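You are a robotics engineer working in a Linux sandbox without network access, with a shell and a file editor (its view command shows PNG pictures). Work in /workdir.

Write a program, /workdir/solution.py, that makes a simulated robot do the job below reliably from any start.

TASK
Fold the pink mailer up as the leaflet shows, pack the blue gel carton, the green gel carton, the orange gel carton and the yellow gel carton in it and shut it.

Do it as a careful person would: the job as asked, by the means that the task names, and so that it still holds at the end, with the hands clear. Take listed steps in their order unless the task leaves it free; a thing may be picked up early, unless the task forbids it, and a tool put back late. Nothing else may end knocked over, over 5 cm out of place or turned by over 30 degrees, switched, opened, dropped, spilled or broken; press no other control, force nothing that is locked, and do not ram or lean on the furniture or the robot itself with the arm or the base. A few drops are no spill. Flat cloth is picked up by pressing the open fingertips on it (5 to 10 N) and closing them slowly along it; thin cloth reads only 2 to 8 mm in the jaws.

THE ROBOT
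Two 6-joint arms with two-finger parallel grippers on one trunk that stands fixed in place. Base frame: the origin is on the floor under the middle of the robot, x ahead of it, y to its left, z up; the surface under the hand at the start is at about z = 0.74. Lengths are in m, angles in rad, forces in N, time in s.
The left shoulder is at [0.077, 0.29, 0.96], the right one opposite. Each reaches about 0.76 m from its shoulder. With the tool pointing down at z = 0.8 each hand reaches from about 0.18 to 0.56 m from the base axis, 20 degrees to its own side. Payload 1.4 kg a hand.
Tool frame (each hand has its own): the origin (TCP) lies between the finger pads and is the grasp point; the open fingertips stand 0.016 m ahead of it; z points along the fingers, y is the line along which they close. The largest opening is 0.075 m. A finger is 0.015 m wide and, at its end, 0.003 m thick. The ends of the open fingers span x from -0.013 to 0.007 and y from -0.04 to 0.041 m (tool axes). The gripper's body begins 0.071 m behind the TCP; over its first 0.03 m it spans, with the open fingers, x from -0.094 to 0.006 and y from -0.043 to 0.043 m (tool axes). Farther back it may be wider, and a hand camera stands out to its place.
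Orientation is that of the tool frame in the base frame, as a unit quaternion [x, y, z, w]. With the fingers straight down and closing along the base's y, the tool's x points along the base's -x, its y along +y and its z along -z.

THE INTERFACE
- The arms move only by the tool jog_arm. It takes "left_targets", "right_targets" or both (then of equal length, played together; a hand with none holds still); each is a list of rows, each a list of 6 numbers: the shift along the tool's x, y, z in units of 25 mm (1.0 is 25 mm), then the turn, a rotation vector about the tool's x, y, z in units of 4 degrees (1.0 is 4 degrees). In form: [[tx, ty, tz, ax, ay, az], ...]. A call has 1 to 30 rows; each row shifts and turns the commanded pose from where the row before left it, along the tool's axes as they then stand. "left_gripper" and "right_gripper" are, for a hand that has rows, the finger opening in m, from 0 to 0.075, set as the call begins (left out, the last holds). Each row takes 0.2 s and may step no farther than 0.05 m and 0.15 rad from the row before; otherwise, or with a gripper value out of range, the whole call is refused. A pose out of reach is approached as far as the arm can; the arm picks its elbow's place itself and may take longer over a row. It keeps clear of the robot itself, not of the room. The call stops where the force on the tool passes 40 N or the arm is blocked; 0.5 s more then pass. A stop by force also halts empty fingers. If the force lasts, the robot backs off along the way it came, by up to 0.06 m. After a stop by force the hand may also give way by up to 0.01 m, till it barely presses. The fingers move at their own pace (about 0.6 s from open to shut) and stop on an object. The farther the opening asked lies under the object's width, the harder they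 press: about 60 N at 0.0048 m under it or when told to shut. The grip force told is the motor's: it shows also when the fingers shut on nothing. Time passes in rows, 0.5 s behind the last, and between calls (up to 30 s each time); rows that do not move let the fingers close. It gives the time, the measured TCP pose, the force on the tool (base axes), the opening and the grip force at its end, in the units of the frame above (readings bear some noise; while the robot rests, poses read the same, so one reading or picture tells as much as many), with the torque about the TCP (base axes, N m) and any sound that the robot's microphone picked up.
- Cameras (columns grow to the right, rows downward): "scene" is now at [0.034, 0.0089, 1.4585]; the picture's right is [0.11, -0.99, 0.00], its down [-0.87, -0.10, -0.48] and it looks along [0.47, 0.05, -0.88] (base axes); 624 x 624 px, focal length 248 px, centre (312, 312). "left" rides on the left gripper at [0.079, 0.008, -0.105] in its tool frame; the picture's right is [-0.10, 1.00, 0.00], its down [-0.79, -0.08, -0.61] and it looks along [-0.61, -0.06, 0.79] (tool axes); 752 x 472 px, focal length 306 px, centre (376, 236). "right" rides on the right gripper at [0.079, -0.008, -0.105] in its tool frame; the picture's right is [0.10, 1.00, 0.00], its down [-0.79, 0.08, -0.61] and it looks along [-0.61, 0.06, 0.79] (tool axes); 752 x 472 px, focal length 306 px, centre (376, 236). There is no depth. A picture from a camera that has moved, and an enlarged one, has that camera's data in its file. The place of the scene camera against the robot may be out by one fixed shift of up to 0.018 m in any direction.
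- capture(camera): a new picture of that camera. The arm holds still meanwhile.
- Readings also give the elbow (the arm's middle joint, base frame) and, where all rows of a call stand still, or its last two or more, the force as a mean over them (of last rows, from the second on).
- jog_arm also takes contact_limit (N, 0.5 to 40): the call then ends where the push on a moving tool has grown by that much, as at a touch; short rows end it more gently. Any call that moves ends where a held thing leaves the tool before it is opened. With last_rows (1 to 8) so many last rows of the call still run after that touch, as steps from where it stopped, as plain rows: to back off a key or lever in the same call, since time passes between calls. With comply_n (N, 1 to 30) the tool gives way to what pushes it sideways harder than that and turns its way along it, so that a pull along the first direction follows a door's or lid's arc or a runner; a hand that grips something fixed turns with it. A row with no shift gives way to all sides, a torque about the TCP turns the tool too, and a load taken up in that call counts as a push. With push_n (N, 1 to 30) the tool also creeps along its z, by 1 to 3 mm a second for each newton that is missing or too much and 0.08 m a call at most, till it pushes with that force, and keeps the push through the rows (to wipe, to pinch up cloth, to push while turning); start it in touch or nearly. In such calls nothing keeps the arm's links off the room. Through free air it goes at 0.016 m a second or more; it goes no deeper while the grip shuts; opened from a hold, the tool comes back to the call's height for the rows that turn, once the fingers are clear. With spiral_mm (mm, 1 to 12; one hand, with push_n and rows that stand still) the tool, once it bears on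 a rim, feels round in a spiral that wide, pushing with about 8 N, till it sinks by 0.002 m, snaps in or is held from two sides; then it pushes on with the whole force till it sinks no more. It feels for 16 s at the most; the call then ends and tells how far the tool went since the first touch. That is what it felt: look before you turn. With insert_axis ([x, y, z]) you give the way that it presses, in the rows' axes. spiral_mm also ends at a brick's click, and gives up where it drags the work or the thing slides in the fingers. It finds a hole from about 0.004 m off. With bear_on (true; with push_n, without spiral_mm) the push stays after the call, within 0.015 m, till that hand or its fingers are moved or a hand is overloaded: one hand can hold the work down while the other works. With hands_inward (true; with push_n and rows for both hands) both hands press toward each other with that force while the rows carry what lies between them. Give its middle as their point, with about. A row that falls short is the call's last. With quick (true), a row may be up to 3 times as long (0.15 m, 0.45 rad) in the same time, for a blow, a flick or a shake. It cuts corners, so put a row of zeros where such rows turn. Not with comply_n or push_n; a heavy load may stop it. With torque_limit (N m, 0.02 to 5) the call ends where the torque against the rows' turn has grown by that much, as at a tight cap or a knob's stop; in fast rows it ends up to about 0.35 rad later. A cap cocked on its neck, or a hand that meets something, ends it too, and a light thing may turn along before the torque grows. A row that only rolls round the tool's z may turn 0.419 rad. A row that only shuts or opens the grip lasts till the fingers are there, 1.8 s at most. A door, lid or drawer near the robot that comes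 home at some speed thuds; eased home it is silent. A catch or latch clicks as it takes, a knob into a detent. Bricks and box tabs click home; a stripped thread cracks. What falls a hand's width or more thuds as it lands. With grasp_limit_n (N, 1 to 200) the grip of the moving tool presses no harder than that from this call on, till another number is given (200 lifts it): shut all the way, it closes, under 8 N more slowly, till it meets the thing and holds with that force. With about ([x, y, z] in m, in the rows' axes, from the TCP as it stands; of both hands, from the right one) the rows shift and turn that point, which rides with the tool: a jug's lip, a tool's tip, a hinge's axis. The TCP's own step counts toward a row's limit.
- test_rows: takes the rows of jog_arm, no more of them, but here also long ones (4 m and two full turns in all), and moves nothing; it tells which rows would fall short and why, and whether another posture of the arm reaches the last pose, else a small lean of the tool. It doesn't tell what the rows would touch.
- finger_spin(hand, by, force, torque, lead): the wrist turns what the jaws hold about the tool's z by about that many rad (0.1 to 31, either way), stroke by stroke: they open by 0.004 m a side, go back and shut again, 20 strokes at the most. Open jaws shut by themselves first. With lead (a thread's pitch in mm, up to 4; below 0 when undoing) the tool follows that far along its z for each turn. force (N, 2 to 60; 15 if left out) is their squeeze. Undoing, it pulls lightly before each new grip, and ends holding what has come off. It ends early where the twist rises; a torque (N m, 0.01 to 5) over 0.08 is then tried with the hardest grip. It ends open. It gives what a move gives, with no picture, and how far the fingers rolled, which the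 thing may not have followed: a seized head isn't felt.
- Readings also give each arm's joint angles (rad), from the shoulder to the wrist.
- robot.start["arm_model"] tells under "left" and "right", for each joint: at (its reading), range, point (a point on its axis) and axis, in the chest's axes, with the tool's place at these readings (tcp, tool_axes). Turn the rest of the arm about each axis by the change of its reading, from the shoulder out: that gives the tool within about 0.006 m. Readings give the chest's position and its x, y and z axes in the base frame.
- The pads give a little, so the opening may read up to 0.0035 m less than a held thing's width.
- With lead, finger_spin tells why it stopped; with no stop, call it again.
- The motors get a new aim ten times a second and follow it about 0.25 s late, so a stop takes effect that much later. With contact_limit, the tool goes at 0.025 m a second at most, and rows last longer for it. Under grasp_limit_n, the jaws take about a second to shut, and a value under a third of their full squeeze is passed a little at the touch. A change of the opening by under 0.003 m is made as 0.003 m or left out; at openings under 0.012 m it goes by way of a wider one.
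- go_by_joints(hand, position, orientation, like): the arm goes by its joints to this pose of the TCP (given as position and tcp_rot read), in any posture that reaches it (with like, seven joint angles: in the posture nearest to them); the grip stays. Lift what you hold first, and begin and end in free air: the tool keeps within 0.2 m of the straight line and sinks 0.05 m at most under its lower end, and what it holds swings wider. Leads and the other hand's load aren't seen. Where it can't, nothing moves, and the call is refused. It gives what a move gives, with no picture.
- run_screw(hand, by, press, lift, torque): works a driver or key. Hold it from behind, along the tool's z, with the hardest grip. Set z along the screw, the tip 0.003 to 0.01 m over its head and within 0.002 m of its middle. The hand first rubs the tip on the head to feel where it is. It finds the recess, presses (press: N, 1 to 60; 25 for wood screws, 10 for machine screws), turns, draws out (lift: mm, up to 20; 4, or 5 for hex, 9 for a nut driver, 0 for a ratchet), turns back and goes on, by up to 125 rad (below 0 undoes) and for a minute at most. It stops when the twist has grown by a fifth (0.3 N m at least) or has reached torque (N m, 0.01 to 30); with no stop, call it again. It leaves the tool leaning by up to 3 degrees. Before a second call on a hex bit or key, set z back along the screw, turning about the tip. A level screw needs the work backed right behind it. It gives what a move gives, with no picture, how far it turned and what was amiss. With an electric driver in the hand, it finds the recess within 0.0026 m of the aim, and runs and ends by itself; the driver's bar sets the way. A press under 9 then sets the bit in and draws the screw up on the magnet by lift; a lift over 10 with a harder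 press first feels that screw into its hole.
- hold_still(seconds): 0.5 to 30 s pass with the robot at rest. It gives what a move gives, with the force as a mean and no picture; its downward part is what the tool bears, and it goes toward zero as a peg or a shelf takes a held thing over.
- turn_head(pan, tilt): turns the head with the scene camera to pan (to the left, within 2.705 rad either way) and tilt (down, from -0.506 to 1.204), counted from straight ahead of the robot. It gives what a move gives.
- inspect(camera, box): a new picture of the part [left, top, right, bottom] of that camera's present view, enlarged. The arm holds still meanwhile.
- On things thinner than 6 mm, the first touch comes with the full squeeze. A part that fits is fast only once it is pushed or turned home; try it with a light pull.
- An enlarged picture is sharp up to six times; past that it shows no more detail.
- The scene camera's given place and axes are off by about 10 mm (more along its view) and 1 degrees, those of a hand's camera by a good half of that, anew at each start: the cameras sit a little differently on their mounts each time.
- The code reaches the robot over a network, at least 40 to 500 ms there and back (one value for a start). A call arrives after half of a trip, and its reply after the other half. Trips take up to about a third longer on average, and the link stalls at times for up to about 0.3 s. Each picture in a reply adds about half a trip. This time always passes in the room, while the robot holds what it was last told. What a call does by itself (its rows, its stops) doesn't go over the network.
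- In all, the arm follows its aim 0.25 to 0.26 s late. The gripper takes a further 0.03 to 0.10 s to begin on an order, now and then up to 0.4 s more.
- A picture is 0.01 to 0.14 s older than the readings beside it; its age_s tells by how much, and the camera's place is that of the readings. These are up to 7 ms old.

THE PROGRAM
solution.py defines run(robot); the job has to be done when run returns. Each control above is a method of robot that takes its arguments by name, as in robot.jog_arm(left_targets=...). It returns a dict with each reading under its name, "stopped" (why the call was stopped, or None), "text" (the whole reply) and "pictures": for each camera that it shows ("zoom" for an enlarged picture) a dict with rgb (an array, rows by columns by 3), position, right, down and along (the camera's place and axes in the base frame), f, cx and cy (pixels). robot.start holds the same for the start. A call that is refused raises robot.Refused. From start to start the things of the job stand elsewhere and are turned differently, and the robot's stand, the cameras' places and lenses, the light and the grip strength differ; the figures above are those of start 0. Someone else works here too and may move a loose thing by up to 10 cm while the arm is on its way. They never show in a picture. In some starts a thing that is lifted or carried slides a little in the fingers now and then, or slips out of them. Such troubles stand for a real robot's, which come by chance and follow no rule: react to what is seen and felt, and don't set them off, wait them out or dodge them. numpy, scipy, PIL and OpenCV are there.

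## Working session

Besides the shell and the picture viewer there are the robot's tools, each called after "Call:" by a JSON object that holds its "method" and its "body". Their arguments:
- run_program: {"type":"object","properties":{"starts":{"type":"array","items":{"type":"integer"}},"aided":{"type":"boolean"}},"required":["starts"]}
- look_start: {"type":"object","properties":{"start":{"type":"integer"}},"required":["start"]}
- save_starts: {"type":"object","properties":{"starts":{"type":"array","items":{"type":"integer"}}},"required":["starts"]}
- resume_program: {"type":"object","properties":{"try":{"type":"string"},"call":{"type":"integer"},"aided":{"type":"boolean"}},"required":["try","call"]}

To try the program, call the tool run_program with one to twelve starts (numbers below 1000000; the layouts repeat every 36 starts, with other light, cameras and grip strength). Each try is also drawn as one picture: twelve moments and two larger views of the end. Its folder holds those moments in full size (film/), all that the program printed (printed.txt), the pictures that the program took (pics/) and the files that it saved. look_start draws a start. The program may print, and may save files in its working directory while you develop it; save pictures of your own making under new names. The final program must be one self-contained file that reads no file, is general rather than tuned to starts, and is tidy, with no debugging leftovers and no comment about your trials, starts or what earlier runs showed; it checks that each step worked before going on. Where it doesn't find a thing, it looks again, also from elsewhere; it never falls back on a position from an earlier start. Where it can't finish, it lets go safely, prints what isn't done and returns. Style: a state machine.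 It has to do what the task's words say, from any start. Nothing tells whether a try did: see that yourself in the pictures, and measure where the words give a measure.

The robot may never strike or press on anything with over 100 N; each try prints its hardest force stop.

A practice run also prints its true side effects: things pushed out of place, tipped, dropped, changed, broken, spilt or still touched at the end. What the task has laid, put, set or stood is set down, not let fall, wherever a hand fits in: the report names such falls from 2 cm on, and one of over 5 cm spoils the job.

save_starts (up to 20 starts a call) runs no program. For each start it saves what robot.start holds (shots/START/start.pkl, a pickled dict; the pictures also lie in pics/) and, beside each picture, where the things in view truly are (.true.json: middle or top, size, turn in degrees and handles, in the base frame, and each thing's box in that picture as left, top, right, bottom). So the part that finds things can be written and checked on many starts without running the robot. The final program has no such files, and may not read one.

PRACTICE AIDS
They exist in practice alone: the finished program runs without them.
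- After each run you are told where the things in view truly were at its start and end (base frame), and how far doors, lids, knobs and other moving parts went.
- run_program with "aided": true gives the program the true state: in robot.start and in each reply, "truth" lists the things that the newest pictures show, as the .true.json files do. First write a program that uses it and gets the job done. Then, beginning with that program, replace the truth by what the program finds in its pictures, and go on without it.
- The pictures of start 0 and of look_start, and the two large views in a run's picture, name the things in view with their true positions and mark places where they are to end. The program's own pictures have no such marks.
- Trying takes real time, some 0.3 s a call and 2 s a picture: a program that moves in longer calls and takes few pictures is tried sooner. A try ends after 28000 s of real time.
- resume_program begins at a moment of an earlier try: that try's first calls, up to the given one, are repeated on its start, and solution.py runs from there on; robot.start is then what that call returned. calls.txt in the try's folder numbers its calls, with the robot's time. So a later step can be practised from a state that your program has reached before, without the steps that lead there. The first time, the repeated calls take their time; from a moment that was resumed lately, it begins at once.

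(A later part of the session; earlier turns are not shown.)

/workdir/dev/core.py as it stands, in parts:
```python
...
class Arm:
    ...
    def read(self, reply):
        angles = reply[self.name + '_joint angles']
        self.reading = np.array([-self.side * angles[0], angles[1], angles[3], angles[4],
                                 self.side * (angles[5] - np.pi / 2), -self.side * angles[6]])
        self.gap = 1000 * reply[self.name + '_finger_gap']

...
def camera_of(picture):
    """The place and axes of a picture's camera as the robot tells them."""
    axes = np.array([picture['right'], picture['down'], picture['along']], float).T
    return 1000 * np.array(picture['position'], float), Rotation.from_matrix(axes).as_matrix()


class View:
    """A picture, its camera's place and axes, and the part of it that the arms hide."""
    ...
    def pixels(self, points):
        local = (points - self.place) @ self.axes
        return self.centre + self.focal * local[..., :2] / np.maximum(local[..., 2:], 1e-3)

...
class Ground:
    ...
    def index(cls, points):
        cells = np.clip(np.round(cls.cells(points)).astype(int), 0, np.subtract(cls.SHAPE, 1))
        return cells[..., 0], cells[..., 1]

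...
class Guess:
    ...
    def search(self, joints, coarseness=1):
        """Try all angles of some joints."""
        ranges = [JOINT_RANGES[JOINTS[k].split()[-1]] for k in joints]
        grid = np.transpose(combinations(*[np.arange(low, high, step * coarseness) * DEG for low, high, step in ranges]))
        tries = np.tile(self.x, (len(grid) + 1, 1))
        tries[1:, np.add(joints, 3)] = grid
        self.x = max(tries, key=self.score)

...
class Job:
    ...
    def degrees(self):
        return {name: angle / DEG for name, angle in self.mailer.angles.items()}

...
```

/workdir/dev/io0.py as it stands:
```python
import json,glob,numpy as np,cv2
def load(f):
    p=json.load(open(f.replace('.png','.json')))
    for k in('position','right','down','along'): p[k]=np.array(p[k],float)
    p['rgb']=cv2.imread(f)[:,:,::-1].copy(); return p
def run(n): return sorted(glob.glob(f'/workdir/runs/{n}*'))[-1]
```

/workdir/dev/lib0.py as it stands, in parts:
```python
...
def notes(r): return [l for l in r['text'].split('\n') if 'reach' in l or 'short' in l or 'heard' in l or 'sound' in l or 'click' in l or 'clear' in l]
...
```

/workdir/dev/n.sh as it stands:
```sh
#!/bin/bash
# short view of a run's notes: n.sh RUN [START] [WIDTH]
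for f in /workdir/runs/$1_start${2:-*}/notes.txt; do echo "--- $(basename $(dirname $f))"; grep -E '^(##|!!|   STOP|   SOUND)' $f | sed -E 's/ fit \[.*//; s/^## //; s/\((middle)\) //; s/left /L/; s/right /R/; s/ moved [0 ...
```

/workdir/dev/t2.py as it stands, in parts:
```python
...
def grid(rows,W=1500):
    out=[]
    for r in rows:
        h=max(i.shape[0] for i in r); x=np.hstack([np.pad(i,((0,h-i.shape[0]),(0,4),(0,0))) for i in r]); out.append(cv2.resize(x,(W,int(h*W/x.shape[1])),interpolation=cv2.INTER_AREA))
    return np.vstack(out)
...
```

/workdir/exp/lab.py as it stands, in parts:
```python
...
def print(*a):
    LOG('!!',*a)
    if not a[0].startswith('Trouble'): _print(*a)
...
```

```bash
cd /workdir/dev && export OMP_NUM_THREADS=1 && cat > pl.py <<'E'
from ds import *
from t2 import grid
C=[]
for f in glob.glob('../runs/07[578]*/pics/*_left.json')+glob.glob('../runs/07[578]*/pics/*_right.json'):
    j=json.load(open(f)); 
    try: pos,ax=camera_of(j)
    except Exception: print(j); break
    P=np.array([(165,y,800) for y in range(-400,401,50)]); loc=(P-pos)@ax
    n=((abs(loc[:,:2])<loc[:,2:]*(1.1,.7)).all(1)).sum()
    if n>2: C.append((pos[2]-n*3,f,pos,n))
C.sort(key=lambda c:c[0]); print(len(C),[(c[1][8:],c[2].round(),c[3]) for c in C[:8]])
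ims=[]
for c in C[:8:2]:
    p=load(c[1][:-4]+'png'); v=View(p,camera_of(p)); im=np.array(p['rgb'])[...,::-1].copy()
    for x,z,col in((165,900,(0,0,255)),(165,790,(0,255,0)),(165,740,(255,0,0))):
        P=np.array([(x,y,z) for y in range(-430,431,10)]); P=P[(P-v.place)@v.axes[:,2]>20]
        for q in v.pixels(P): cv2.circle(im,tuple(q.astype(int).tolist()),1,col,-1)
    ims.append(im)
cv2.imwrite('/tmp/t2.png',grid([ims[:2],ims[2:]]))
E
python3 pl.py
```

```text
187 [('078_start9/pics/132_right.json', array([436., -98., 874.]), np.int64(7)), ('075_start15/pics/234_right.json', array([ 506., -120.,  879.]), np.int64(7)), ('077_start2/pics/139_right.json', array([ 501., -337.,  891.]), np.int64(11)), ('075_start15/pics/221_right.json', array([ 357., -178.,  873.]), np.int64(5)), ('075_start2/pics/219_right.json', array([ 502., -339.,  893.]), np.int64(11)), ('075_start0/pics/135_right.json', array([ 472., -186.,  896.]), np.int64(9)), ('077_start15/pics/177_right.json', array([407., -32., 893.]), np.int64(7)), ('078_start5/pics/115_right.json', array([ 355., -274.,  904.]), np.int64(10))]
```

View /tmp/t2.png

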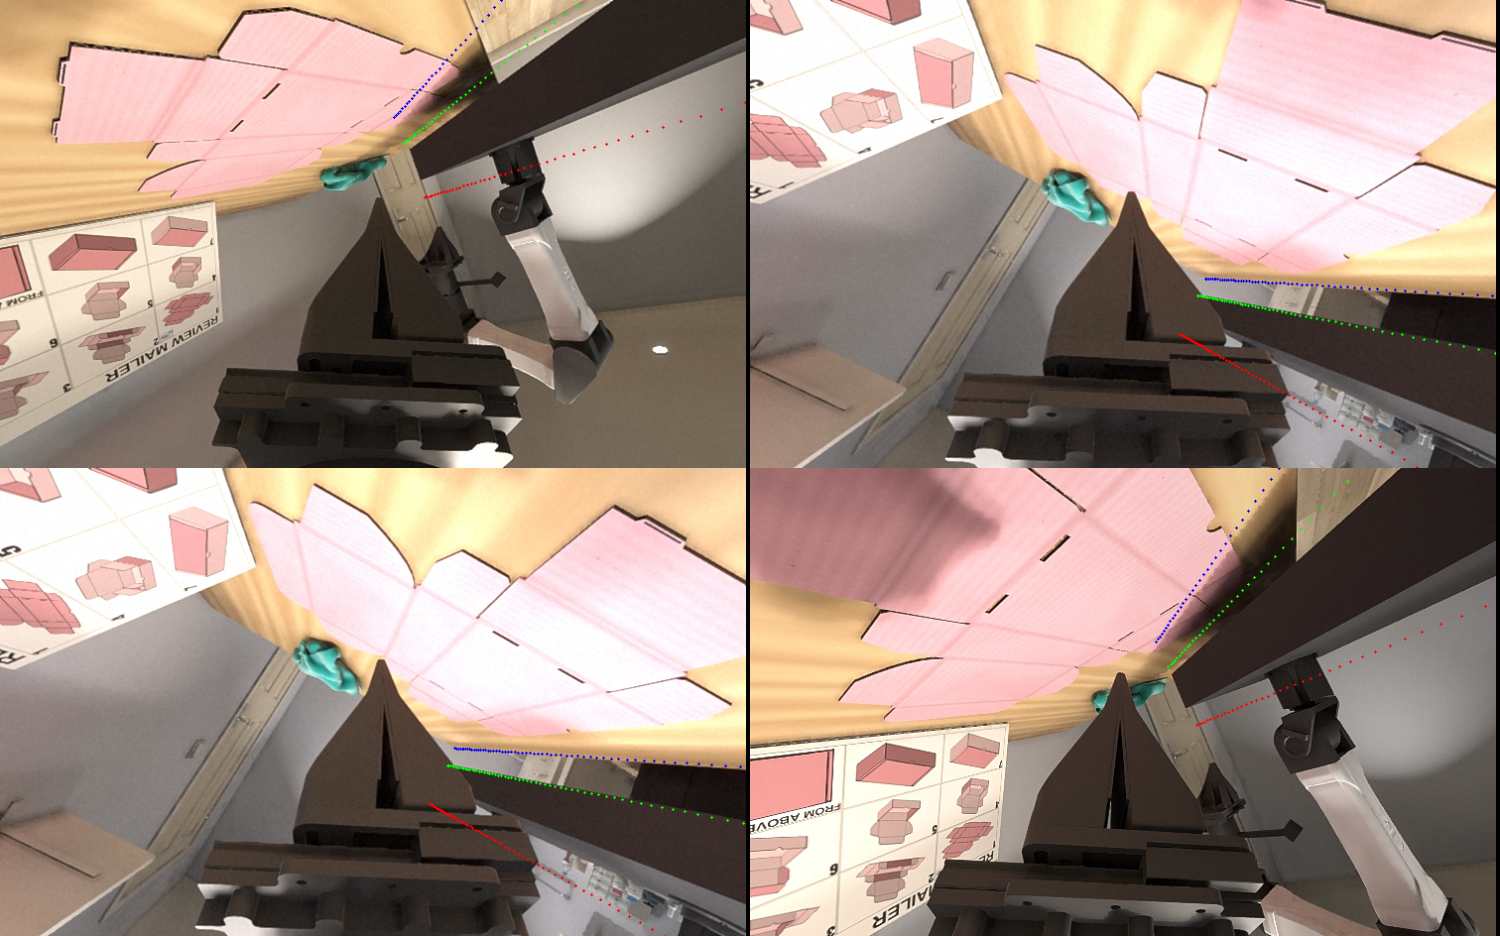

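```bash
cd /workdir && cat src/35_tracks.py && sed -n 200,262p src/37_moves.py
```

```text
# ---------------------------------------------------------------- tracks
# A track is a row of stations in the mailer's frame. Each station offers the same number of tool poses (ways); the
# planner picks one way for each station, changing between neighbouring ways only.

WANTED_JOINT_ROOM, LEAST_JOINT_ROOM, MOST_STRAIN = 0.3, 0.07, 0.16


def tool_grid():
    """Orientations of a tool that points down or aslant, and for each its neighbours."""
    ways = []
    for tilt in np.arange(0, 73, 12) * DEG:
        for heading in np.linspace(0, 2 * np.pi, max(1, round(28 * np.sin(tilt))), endpoint=False):
            lean = turn(tilt * np.array([np.cos(heading), np.sin(heading), 0]))
            ways.append(lean @ about(2, np.arange(20) * np.pi / 10) @ about(1, np.pi))
    ways = np.concatenate(ways)
    quaternions = Rotation.from_matrix(ways).as_quat().astype('f4')
    nearness = abs(quaternions @ quaternions.T)
    neighbours = np.argsort(-nearness, axis=1)[:, :13]
    apart = 2 * np.arccos(np.minimum(np.take_along_axis(nearness, neighbours, 1), 1))
    return ways, neighbours, 3 * apart ** 2


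GRID, GRID_NEIGHBOURS, GRID_STEP_COST = tool_grid()


def at_origin(angles):
    return Mailer.lying(0, 0, 0, angles)


def shortfall(value, wanted, least):
    """0 from the wanted value up, 1 at the least one and infinite below it."""
    return np.where(value >= least, (np.maximum(wanted - value, 0) / (wanted - least)) ** 2, np.inf)


class Station:
    """Tool poses to choose from, the mailer's shape meanwhile and the force that the fingertips are to exert."""

    def __init__(self, mailer, tips, axes, gap=0.0, touch=True, held=(), force=None, cost=0.0, spot=TIP):
        self.mailer, self.gap, self.touch, self.force = mailer, gap, touch, force
        self.axes, self.spot = axes, np.broadcast_to(spot, (len(axes), 3))
        self.tcp = tips - axes @ TIP
        self.cost = cost + np.zeros(len(axes))
        self.allow_for([mailer], held)

    def allow_for(self, shapes, held=()):
        """Add what it costs that the hand comes near the card in any of some shapes."""
        ways = np.flatnonzero(np.isfinite(self.cost))
        room = [hand_room(shape, self.tcp[ways], self.axes[ways], self.gap, WANTED_ROOM, self.touch, held) for shape in shapes]
        self.cost[ways] += shortfall(np.min(room, axis=0), WANTED_ROOM, LEAST_ROOM)


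class Plan:
    """One arm's way along a track."""

    def __init__(self, track, side, ways, q, cost):
        self.track, self.side, self.ways, self.q, self.cost = track, side, ways, q, cost

    def balls(self):
        return np.concatenate([arm_balls(q, self.side, station.gap) for q, station in zip(self.q, self.track.stations)])


class Track:
    def __init__(self, stations, neighbours=None, step_cost=None, **facts):
        count = len(stations[0].tcp)
        self.stations, self.facts = stations, facts
        self.neighbours = np.arange(count)[:, None] if neighbours is None else neighbours
        self.step_cost = np.zeros(self.neighbours.shape) if step_cost is None else step_cost
        self.cost = self.pruned(np.array([station.cost for station in stations]))

    def pruned(self, cost):
        """The costs, with the ways ruled out that no chain through all stations uses."""
        for order in (range(len(cost)), range(len(cost) - 1, -1, -1)):
            for before, now in zip(order, order[1:]):
                cost[now][np.isinf(cost[before][self.neighbours]).all(1)] = np.inf
        return cost

    def solve(self, mailer, side, table, other=None):
        """The cheapest plan for one arm with the mailer where it lies (or, from a list, at each station), or None."""
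        cost, postures = self.cost.copy(), np.zeros(self.cost.shape + (6,))
        mailers = mailer if isinstance(mailer, list) else [mailer] * len(cost)
        for k, (station, mailer) in enumerate(zip(self.stations, mailers)):
            ways = np.flatnonzero(np.isfinite(cost[k] + (cost[k - 1][self.neighbours].min(1) if k else 0)))
            postures[k, ways] = joints_for(station.tcp[ways] @ mailer.axes.T + mailer.place * (1, 1, 0),
                                           mailer.axes @ station.axes[ways], side)
            cost[k] += shortfall(joint_room(postures[k]), WANTED_JOINT_ROOM, LEAST_JOINT_ROOM)
            if np.isinf(cost[k]).all():
                return None
        cost = self.pruned(cost)
        checked = np.zeros(cost.shape, bool)
        for breadth in (0.3, 1.0, 3.0, np.inf):
            through, ways = self.cheapest(cost)
            if ways is None or checked[np.arange(len(ways)), ways].all():
                break
            for k, station in enumerate(self.stations):
                new = np.flatnonzero(~checked[k] & (through[k] < through[k].min() + breadth))
                if len(new):
                    cost[k, new] += self.arm_cost(station, new, Scene(mailers[k], table, other), side, postures[k, new])
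                    checked[k, new] = True
        through, ways = self.cheapest(cost)
        if ways is None:
            return None
        return Plan(self, side, ways, postures[np.arange(len(ways)), ways], through[0].min() / len(ways))

    @staticmethod
    def arm_cost(station, ways, scene, side, q):
        """What it costs that the arm comes near things, that a push comes near its limits or the table's edge."""
        shape = scene.mailer.folded(station.mailer.angles)
        room = np.minimum(scene.outer_room(q, side, station.gap, WANTED_ROOM),
                          card_room(shape, link_balls(arm_chain(q, side)[0]), WANTED_ROOM).min(1))
        cost = shortfall(room, WANTED_ROOM, LEAST_ROOM)
        if station.force is not None:
            command = q + spot_rates(q, side, station.spot[ways, None]) @ (shape.axes @ station.force) / STIFFNESS
            cost += shortfall(joint_room(command), 0.1, 0.04) + shortfall(-abs(command - q).max(1), -0.07, -MOST_STRAIN)
            cost += shortfall(trunk_room(placed(hand_balls(station.gap), *tool_pose(command, side))), WANTED_ROOM, LEAST_ROOM)
            if station.force[2] < -4:
                tcp, axes = tool_pose(q, side)
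                tips = tcp + apply(axes, TIP + np.outer([-0.5, 0.5], (0, station.gap, 0))[:, None])
                spots = np.where(tips[..., 2:] < TABLE + 10, tips, tcp + apply(axes, station.spot[ways]))
                cost += shortfall(scene.table.support(spots).min(0), 25.0, 6.0)
        return cost

    def cheapest(self, cost):
        """The cost of the best chain through each way of each station, and the best chain."""
        ahead, behind = cost.copy(), cost.copy()
        for k in range(1, len(cost)):
            behind[k] += (behind[k - 1][self.neighbours] + self.step_cost).min(1)
            ahead[-1 - k] += (ahead[-k][self.neighbours] + self.step_cost).min(1)
        if np.isinf(ahead[0]).all():
            return None, None
        ways = [ahead[0].argmin()]
        for k in range(1, len(cost)):
            near = self.neighbours[ways[-1]]
            ways.append(near[(ahead[k][near] + self.step_cost[ways[-1]]).argmin()])
        return ahead + behind - np.where(np.isinf(cost), 0, cost), np.array(ways)


def solve_pair(work, hold, mailer, side, table):
    """Plans for a working arm and for the other arm, which holds the mailer down; None if they don't fit together."""
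    first, holder = work.solve(mailer, side, table), hold.solve(mailer, -side, table)
    if not (first and holder):
        return None
    pairs = [(first, hold.solve(mailer, -side, table, first.balls()))]
    if not pairs[0][1] or pairs[0][1].cost > holder.cost + 0.3:
        pairs.append((work.solve(mailer, side, table, holder.balls()), holder))
    return min((pair for pair in pairs if all(pair)), key=lambda pair: pair[0].cost + pair[1].cost, default=None)

def wall_stations(shapes, name, pinch, held, costs):
    """A pinched wall goes through some shapes; the hand presses the base on the table, which takes the crease's moment."""
    angles = np.array([shape.angles[name] for shape in shapes])
    moments = crease_moments(name, angles, 0.0)
    panel, stations = PANELS[name], []
    for shape, moment, cost in zip(shapes, moments, costs):
        tips, axes = pinch(shape)
        press = 3 + moment / 80
        along = np.outer(np.clip(tips[:, 0], -90, 90), (1, 0, 0))
        centre = shape.point('base', panel.hinge + along - moment / press * panel.outward)
        stations.append(Station(shape, tips, axes, BOARD, held=held, force=-UP * press, cost=cost,
                                spot=TIP + apply(np.swapaxes(axes, 1, 2), centre - tips)))
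    return stations + [Station(shape, *pinch(shape), 30.0, held=held),
                       Station(shape, *pinch(shape, -30.0), 30.0, touch=False)]


def front_track(angles, lead, last):
    """The fingers come down over the edge of the front wall, pinch it and fold it over."""
    mailer, edges = at_origin(angles), [(u, -LID_AT) for u in (-80, -45, 45, 80)]
    pinch, lead_in, _ = pinch_ways('front', edges, (0, 1, 0), np.arange(-60, 61, 10) * DEG)
    shapes = [mailer.folded({'front': angle}) for angle in fold_angles(angles['front'] + lead, last)]
    return Track(lead_in(mailer, shapes[0]) + wall_stations(shapes, 'front', pinch, ['front'], np.zeros(len(shapes))))


def back_track(angles, side, lead, last):
    """The fingers pinch a back ear that stands off the table, and straighten it while they fold the back wall."""
    mailer, ear, bends = at_origin(angles), f'{SIDES[side]} back ear', np.arange(-20, 71, 10) * DEG
    edges = [(side * u, v) for u, v in ((142, 125), (151, 120), (159, 116), (167, 108), (167, 96))]
    slants = np.r_[32:60:4, 60:101:8] * DEG
    pinch, lead_in, bend = pinch_ways(ear, edges, (0, -1, 0), -side * slants, bends)
    shapes = [mailer.folded({'back': angle, ear: 0.0}) for angle in fold_angles(angles['back'] + lead, last)]
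    costs = [np.where(bend > 4 * max(90 * DEG - shape.angles['back'], 0) + DEG, np.inf, 0.3 * bend ** 2)
             for shape in shapes]
    stations = lead_in(mailer, shapes[0], 4 * shortfall(-abs(bend - angles[ear]), -12 * DEG, -42 * DEG))
    stations += wall_stations(shapes, 'back', pinch, ['back', ear], costs)
    return Track(stations, *stepping(len(bend), len(bends), 2), bend=bend)


def flap_names(side):
    return [f'{SIDES[side]} {part}' for part in ('outer', 'top', 'inner')]


def flap_ways(side):
    """Upright tools that close across a side flap, their places along it and their costs."""
    sign, lean, along = combinations([1, -1], np.arange(-40, 41, 8) * DEG, [-30.0, -20.0, -10.0, 0.0, 10.0])
    return jaw_axes(np.array([side, 0.0, 0.0]), -UP, sign, lean), along, lean ** 2


def under(mailer, name, out, along, axes):
    """Where a fingertip is when it touches the outside of a panel."""
    normal = mailer.way(name, UP)
    return mailer.point(name, panel_spot(name, out, along)) - normal * (BOARD / 2 + tip_reach(axes, normal))


def flap_shape(mailer, side, degrees):
    return mailer.folded(dict(zip(flap_names(side), np.array(degrees) * DEG)))


# Angles of the outer wall, its top and the inner wall; how far out on the last the finger lies; its push; the tool's tilt.
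LIFT = [(8, 5, 28, 53, 0.8, 52), (22, 8, 32, 51, 1.6, 52), (43, 9, 34, 49, 1.8, 50), (63, 9, 35, 48, 1.9, 47),
        (79, 9, 35, 48, 2.0, 44), (88, 10, 37, 48, 2.3, 42), (76, 7, 31, 48, 1.5, 44), (63, 3, 25, 48, 0.8, 46),
        (51, 0, 19, 48, 0, 48)]
```

```bash
cd /workdir && grep -A34 "^== raise back" runs/078_start9/notes.txt | cut -c1-140 | head -36
```

```text
== raise back (left back ear) LR 0.2 t454
   tip [-126.9  115.6   18.3] z [ 7.4 -2.4 -6.2] x [-1.9 -9.7  1.6]
   tip [ 70.  -20.    3.4] z [-4.  -0.6 -9.1] x [ 7.5 -6.  -2.9]
   check 240 2
 touch   r c250 gap 0.0 lag -1 -1 1 rot -0 -0 0 F -1 0 -2 | F=81 RFE=-1 RBE=1 Rw=1 LFE=-1 | mv 0 0 0 
 hold    r c251 gap 0.0 lag 1 -1 -1 rot -0 -1 1 F -1 -0 -19 |  | mv 0 0 0 
 pinch   l c258 gap 2.0 lag -0 0 -1 rot -0 0 0 F -1 0 1 | LBE=40 | mv 0 0 0 
 at 4    l c259 gap 2.0 lag -2 2 -3 rot 1 1 -0 F -1 2 -6 |  | mv 0 0 0 
 at 6    l c260 gap 2.2 lag -2 3 -3 rot 1 1 -0 F -1 2 -7 | LBE=20 | mv 0 0 0 
 at 7    l c261 gap 2.0 lag -2 1 -2 rot 1 1 -0 F 0 2 -7 | LBE=30 | mv 0 0 0 
 held    l c262 gap 2.0 lag -2 1 -2 rot 1 1 -0 F 0 2 -7 |  | mv 0 0 0 
 at 11   l c263 gap 2.0 lag 1 0 0 rot 0 0 0 F -0 -1 0 | LBE=20 | mv 0 0 0 
 off     l c265 gap 30.0 lag 1 0 0 rot 0 0 0 F -2 -0 1 | LBE=21 | mv 0 0 0 
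## c271 raise back (left back ear) LR 0.2 -> B=30 LBE=28 | (305,163,20) moved 0 d0.01 ERR LBE=6
== fold back (left back ear) L 0.2 t523
   tip [-151.5   64.3   23.6] z [ 6.5 -2.8 -7. ] x [6.8 6.4 3.7]
   check 320 12
 pinch   l c281 gap 0.0 lag 0 1 -0 rot -0 -0 -0 F -1 0 0 | F=81 LFE=-1 LBE=21 | mv 15 12 -3 
!! Trouble in fold_walls: the fingers missed the card
## c286 fold back (left back ear) L 0.2 -> B=30 LBE=21 | (312,150,17) moved 15 d0.01 pos [-9. -2.]
== fold back (left back ear) L 0.1 t545
   tip [-125.1   92.9   42.5] z [ 8.1 -1.  -5.7] x [4.7 6.9 5.5]
   check 68 275
!! Trouble in fold_walls: the mailer has been moved
## c295 fold back (left back ear) L 0.1 ->  | (312,150,17) moved 0 d0.01 pos [-9. -2.]
== fold back (left back ear) L 0.1 t562
   tip [-125.1   92.9   42.5] z [ 8.1 -1.  -5.7] x [4.7 6.9 5.5]
   check 68 274
 pinch   l c305 gap 0.0 lag 1 -3 -0 rot -0 0 -0 F -2 -1 1 | F=81 RBE=1 LFE=-1 | mv 5 9 0 
!! Trouble in fold_walls: the fingers missed the card
## c310 fold back (left back ear) L 0.1 -> B=30 LBE=21 | (313,146,16) moved 4 d0.01 pos [-10.  -2.]
== fold back (left back ear) L 0.1 t585
   tip [-126.4   91.2   41.2] z [ 7.4 -1.9 -6.4] x [5.8 6.7 4.7]
   check 72 275
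 pinch   l c319 gap 0.0 lag 0 -1 -1 rot 0 -0 -0 F -1 0 -0 | F=81 RBE=1 LFE=-1 | mv 4 9 1 
```

```bash
cd /workdir && cat > dev/pr.py <<'E'
import glob,re,sys,numpy as np
for f in sorted(glob.glob('/workdir/runs/%s/notes.txt'%sys.argv[1])):
    L=open(f).read().split('\n')
    for i,l in enumerate(L):
        if l.startswith('== pry'):
            B=[]
            for x in L[i+1:]:
                B.append(x)
                if x.startswith(('##','==')): break
            sh=[x for x in B if x.startswith((' shut',' roll'))]
            if not sh: continue
            g=re.findall(r'\[([^\]]*)\]',B[0]); z=np.array(g[1].split(),float); x=np.array(g[2].split(),float)
            lag=re.search(r'lag (\S+) (\S+) (\S+)',sh[0]).groups()
            print(f.split('/')[3].replace('_start','s'),l[7:l.index(' t',10)].replace('(middle) ','').replace(' back ear','').replace(' inner',''),'lean %+.0f'%(np.degrees(np.arcsin(x[2]/10))),'lag',*lag,'gaps',*[re.search(r'gap (\S+)',s)[1][:2] for s in sh],re.search(r'-> ([^|]*)',B[-1])[1] if '->' in B[-1] else '')
E
python3 dev/pr.py '07[3-8]*' | sort -k2,2 -s
```

```text
075s0 ear (left) L 0.1 lean -15 lag -4 -3 -2 gaps 63 57 56 56 LBE=26 
075s0 ear (left) L 0.1 lean -15 lag -4 -6 -2 gaps 62 57 57 57 LBE=32 
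077s12 ear (left) L 0.2 lean -22 lag -3 -4 -2 gaps 63 57 57 57 LBE=26 
077s15 ear (left) L 0.2 lean -15 lag -4 -3 -1 gaps 63 60 58 57 LBE=26 
077s2 ear (right) R 0.2 lean -22 lag 2 -2 -1 gaps 63 60 58 56 RBE=27 
077s20 ear (left) L 0.2 lean -15 lag -4 -4 -1 gaps 61 58 57 56 LBE=26 
077s31 ear (left) L 0.3 lean -22 lag -3 -3 -1 gaps 62 62 58 57 LBE=25 
078s4 ear (left) L 0.2 lean -22 lag -3 -2 -1 gaps 64 59 56 56 LBE=25 
078s5 ear (right) L 0.3 lean +15 lag 2 4 -0 gaps 63 58 57 55 RBE=26 
078s7 ear (left) R 0.2 lean -15 lag -3 -0 1 gaps 60 58 58 52 LBE=26 
078s8 ear (right) R 0.2 lean -22 lag 3 -1 -3 gaps 57 57 57 53 RBE=25 
078s9 ear (left) L 0.2 lean -15 lag -4 -2 0 gaps 64 52 48 LBE=-0 
078s9 ear (left) L 0.2 lean -15 lag -4 -3 -0 gaps 64 59 56 56 LBE=25 
075s0 front L 0.3 lean -15 lag -2 -5 -2 gaps 61 58 57 55 F=23 
077s12 front L 0.3 lean -7 lag -2 -6 -1 gaps 59 58 58 57 F=23 
077s15 front L 0.3 lean -7 lag -5 -3 0 gaps 64 60 58 58 F=23 
077s2 front L 0.3 lean -15 lag -2 -8 -4 gaps 58 58 58 58 F=23 
077s20 front L 0.3 lean -7 lag -5 -3 -1 gaps 65 61 58 58 F=23 
077s31 front L 0.3 lean -15 lag -4 -8 0 gaps 62 60 58 58 F=23 
078s1 front L 0.3 lean -15 lag -2 -9 -1 gaps 54 50 F=0 
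078s1 front L 0.3 lean -15 lag 0 -8 -1 gaps 55 51 F=0 
078s1 front L 0.3 lean -15 lag -3 -8 -2 gaps 53 50 F=0 
078s1 front L 0.3 lean -15 lag -3 -8 -2 gaps 54 51 F=2 
078s1 front L 0.3 lean -15 lag -2 -7 -2 gaps 56 50 F=0 
078s4 front L 0.3 lean -15 lag -2 -6 -1 gaps 58 58 58 56 F=24 
078s5 front L 0.3 lean -15 lag -3 -4 -3 gaps 57 57 57 57 F=22 
078s7 front L 0.3 lean -15 lag -3 -8 -1 gaps 57 57 57 54 F=22 
078s8 front L 0.4 lean -7 lag -4 -4 -0 gaps 65 65 59 58 F=24 
078s9 front L 0.3 lean -7 lag -2 -3 -0 gaps 63 60 58 58 F=23 
075s0 side (left) L 0.1 lean -7 lag -3 -4 -2 gaps 66 61 60 59 Li=20 
075s0 side (right) R 0.1 lean -15 lag 4 -4 -3 gaps 62 58 57 56 Ri=19 
078s4 side (right) R 0.2 lean -22 lag 2 -3 -1 gaps 60 59 56 56 Ri=19 
078s4 side (left) L 0.1 lean -7 lag -2 -1 -1 gaps 65 65 60 59 Li=19 
078s7 side (right) R 0.1 lean -15 lag 3 -2 -2 gaps 64 58 58 58 Ri=20 
078s7 side (left) R 0.2 lean -15 lag -4 -2 0 gaps 59 58 56 56 Li=19 
078s8 side (left) L 0.1 lean -15 lag -3 -5 -1 gaps 65 61 59 59 Li=19 
078s8 side (right) R 0.2 lean -15 lag 2 -4 -1 gaps 60 58 57 56 Ri=18 
```

```bash
cd /workdir; grep -h "finger_force\|grip" runs/078_start1/notes.txt | head -3; sed -n 1,3p runs/078_start1/calls.txt
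```

```text
left_finger_force: 33.1
right_finger_force: 34.4
1 0.9 s go_by_joints
2 2.7 s jog_arm
3 6.7 s jog_arm
```

```bash
cd /workdir && dev/n.sh 078 7 130; dev/n.sh 078 8 130 | sed -n '8,$p'
```

```text
--- 078_start7
c132 pry front L 0.3 -> F=22 | (399,-75,18)
c152 fold front L 0.1 -> F=83 | (400,-75,19)
c175 pry ear (Lback ear) R 0.2 -> LBE=26 | (401,-75,19)
c206 raise back (Lback ear) LR 0.1 -> B=29 LBE=20 | (400,-75,19)
c226 fold back (Lback ear) L 0.1 -> B=78 LBE=-3 | (413,-77,27) moved 13
c246 pry side (Rinner) R 0.1 -> Ri=20 | (413,-78,27)
c271 pry side (Linner) R 0.2 -> Li=19 | (413,-77,27)
c316 fold ear (Rfront ear) RL 0.0 -> F=79 RFE=90 | (413,-77,27)
c363 fold ear (Lfront ear) LR 0.0 -> LFE=86 | (412,-77,27)
c410 fold ear (Lback ear) LR 0.0 -> B=70 LBE=89 | (412,-77,27)
c431 drag to [400.  60.   0.] L 0.0 ->  | (398,56,0)
c475 fold ear (Rback ear) RL 0.0 -> RBE=92 | (398,56,0)
c524 lift side (right) RL 0.0 -> Ro=51 Ri=23 | (398,56,0)
c540 curl side (right) R 0.0 -> Ro=43 Rt=43 Ri=16 | (396,57,0)
   SOUND click, click
c607 roll first side (right) RL 0.3 -> F=92 B=89 Ro=90 Rt=81 Ri=99 | (399,58,1)
c659 lift side (left) LR 0.0 -> Lo=50 Li=23 | (400,58,1)
c678 curl side (left) L 0.0 -> Lo=43 Lt=46 Li=20 | (398,58,1) ERR Li=7
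   STOP stopped in row 1 (Lhand): the held thing left the tool; the commanded pose is now the measured one
   SOUND click, click
c721 roll side (left) LR 0.2 -> F=91 B=90 Lo=90 Lt=81 Li=99 | (398,57,1)
c756 fold tuck RL 0.0 -> lid=-19 tuck=73 | (399,57,1)
c801 fold wing (Lwing) LR 0.0 -> Lw=90 | (399,57,1)
!! Trouble in fold_lid: the arm was stopped: t: 2057.2
c845 fold wing (Rwing) RL 0.1 -> lid=0 Rw=32 | (351,60,-24) moved 48
c867 drag to [360.  20.  10.] L 0.0 ->  | (358,20,10)
c912 fold wing (Rwing) RL 0.4 -> Rw=83 Lw=91 | (368,27,15) moved 12
c934 pull blue R 0.0 -> lid=5 | (368,27,15)
c958 pull blue R 0.0 ->  | (368,27,15)
c978 pull blue R 0.0 ->  | (368,27,15)
!! Trouble in pack: no free path for the arm
c1011 pack blue R 0.2 ->  | (368,27,15)
c1036 pull green R 0.0 -> tuck=72 | (368,27,15)
c1061 pull green R 0.0 ->  | (368,27,15)
c1086 pull green R 0.0 ->  | (368,27,15)
c1111 pull green R 0.0 ->  | (368,27,15)
c1136 pull green R 0.0 ->  | (368,27,15)
!! Trouble in pack: pull the green carton did not work
!! Not done: stopped in pack; the mailer is not shut; cartons not packed: green, orange, yellow.
c257 raise back (Rback ear) RL 0.1 -> B=29 RBE=21 | (362,60,0)
c277 fold back (Rback ear) R 0.1 -> B=80 RBE=3 | (378,68,-7) moved 18
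c300 pry side (Linner) L 0.1 -> Li=19 | (378,68,-7)
c323 pry side (Rinner) R 0.2 -> Ri=18 | (378,67,-7)
c366 fold ear (Rfront ear) RL 0.0 -> F=78 RFE=88 | (378,67,-7)
c413 fold ear (Lfront ear) LR 0.0 -> LFE=89 | (378,67,-7)
c461 fold ear (Rback ear) RL 0.0 -> B=71 RBE=92 | (378,68,-7)
c511 fold ear (Lback ear) LR 0.1 -> LBE=93 | (378,68,-7)
c560 lift side (right) RL 0.0 -> Ro=52 Ri=19 | (378,68,-7)
c579 curl side (right) R 0.1 -> Ro=44 Rt=45 Ri=16 | (373,68,-6) moved 5
   STOP stopped in row 1 (Rhand): the held thing Lthe tool; the commanded pose is now the measured one
c736 roll first side (right) RL 0.2 -> F=84 B=81 Ro=50 Rt=54 Ri=65 LFE=73 LBE=76 | (380,64,-8) moved 8
   STOP stopped in row 4 (Rhand): the held thing Lthe tool; the commanded pose is now the measured one
   STOP stopped in row 1 (Rhand): the held thing Lthe tool; the commanded pose is now the measured one
c888 roll first side (right) RL 0.1 -> F=87 B=91 Ro=90 Rt=0 Ri=28 LBE=84 | (388,62,-7) moved 7
   SOUND click, click
c938 seat side (right) RL 0.3 -> F=88 B=91 Ro=90 Rt=81 Ri=99 | (388,61,-7)
c982 fold ear (Lfront ear) LR 0.0 -> LFE=89 | (388,61,-7)
c1035 lift side (left) LR 0.0 -> LBE=90 Lo=50 Li=25 | (389,61,-7)
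c1054 curl side (left) L 0.1 -> Lo=38 Lt=47 Li=29 | (384,61,-7) moved 5 ERR Li=13
   STOP stopped in row 1 (Rhand): the force on the tool passed its limit at 40 N (the readings are from after the stop); the comma
!! Trouble in fold_sides: the arm was stopped: stopped in row 1 (Rhand): the force on the tool passed its limit at 40 N (the readi
c1099 roll side (left) LR 0.2 -> F=87 B=90 Lo=90 Lt=81 Li=99 | (381,57,-7) moved 5
   SOUND click, click
c1145 seat side (left) LR 0.1 -> F=89 B=90 Lo=90 Lt=81 Li=99 | (381,58,-7)
c1181 fold tuck RL 0.0 -> lid=-20 tuck=73 | (382,58,-7)
c1224 fold wing (Rwing) RL 0.0 -> Rw=90 | (382,58,-7)
c1271 fold wing (Lwing) LR 0.1 -> tuck=65 Lw=89 | (382,58,-7)
c1301 pack blue R 0.0 ->  | (382,58,-7)
c1332 pack green R 0.0 ->  | (382,58,-7)
c1363 pack yellow R 0.0 ->  | (382,58,-7)
c1393 pack orange R 0.0 ->  | (382,58,-7)
c1431 close R 0.0 -> lid=90 tuck=90 | (380,54,-10) moved 5
c1434 (look) ->  | (380,54,-10)
!! Done: the mailer is folded, packed and shut.
```

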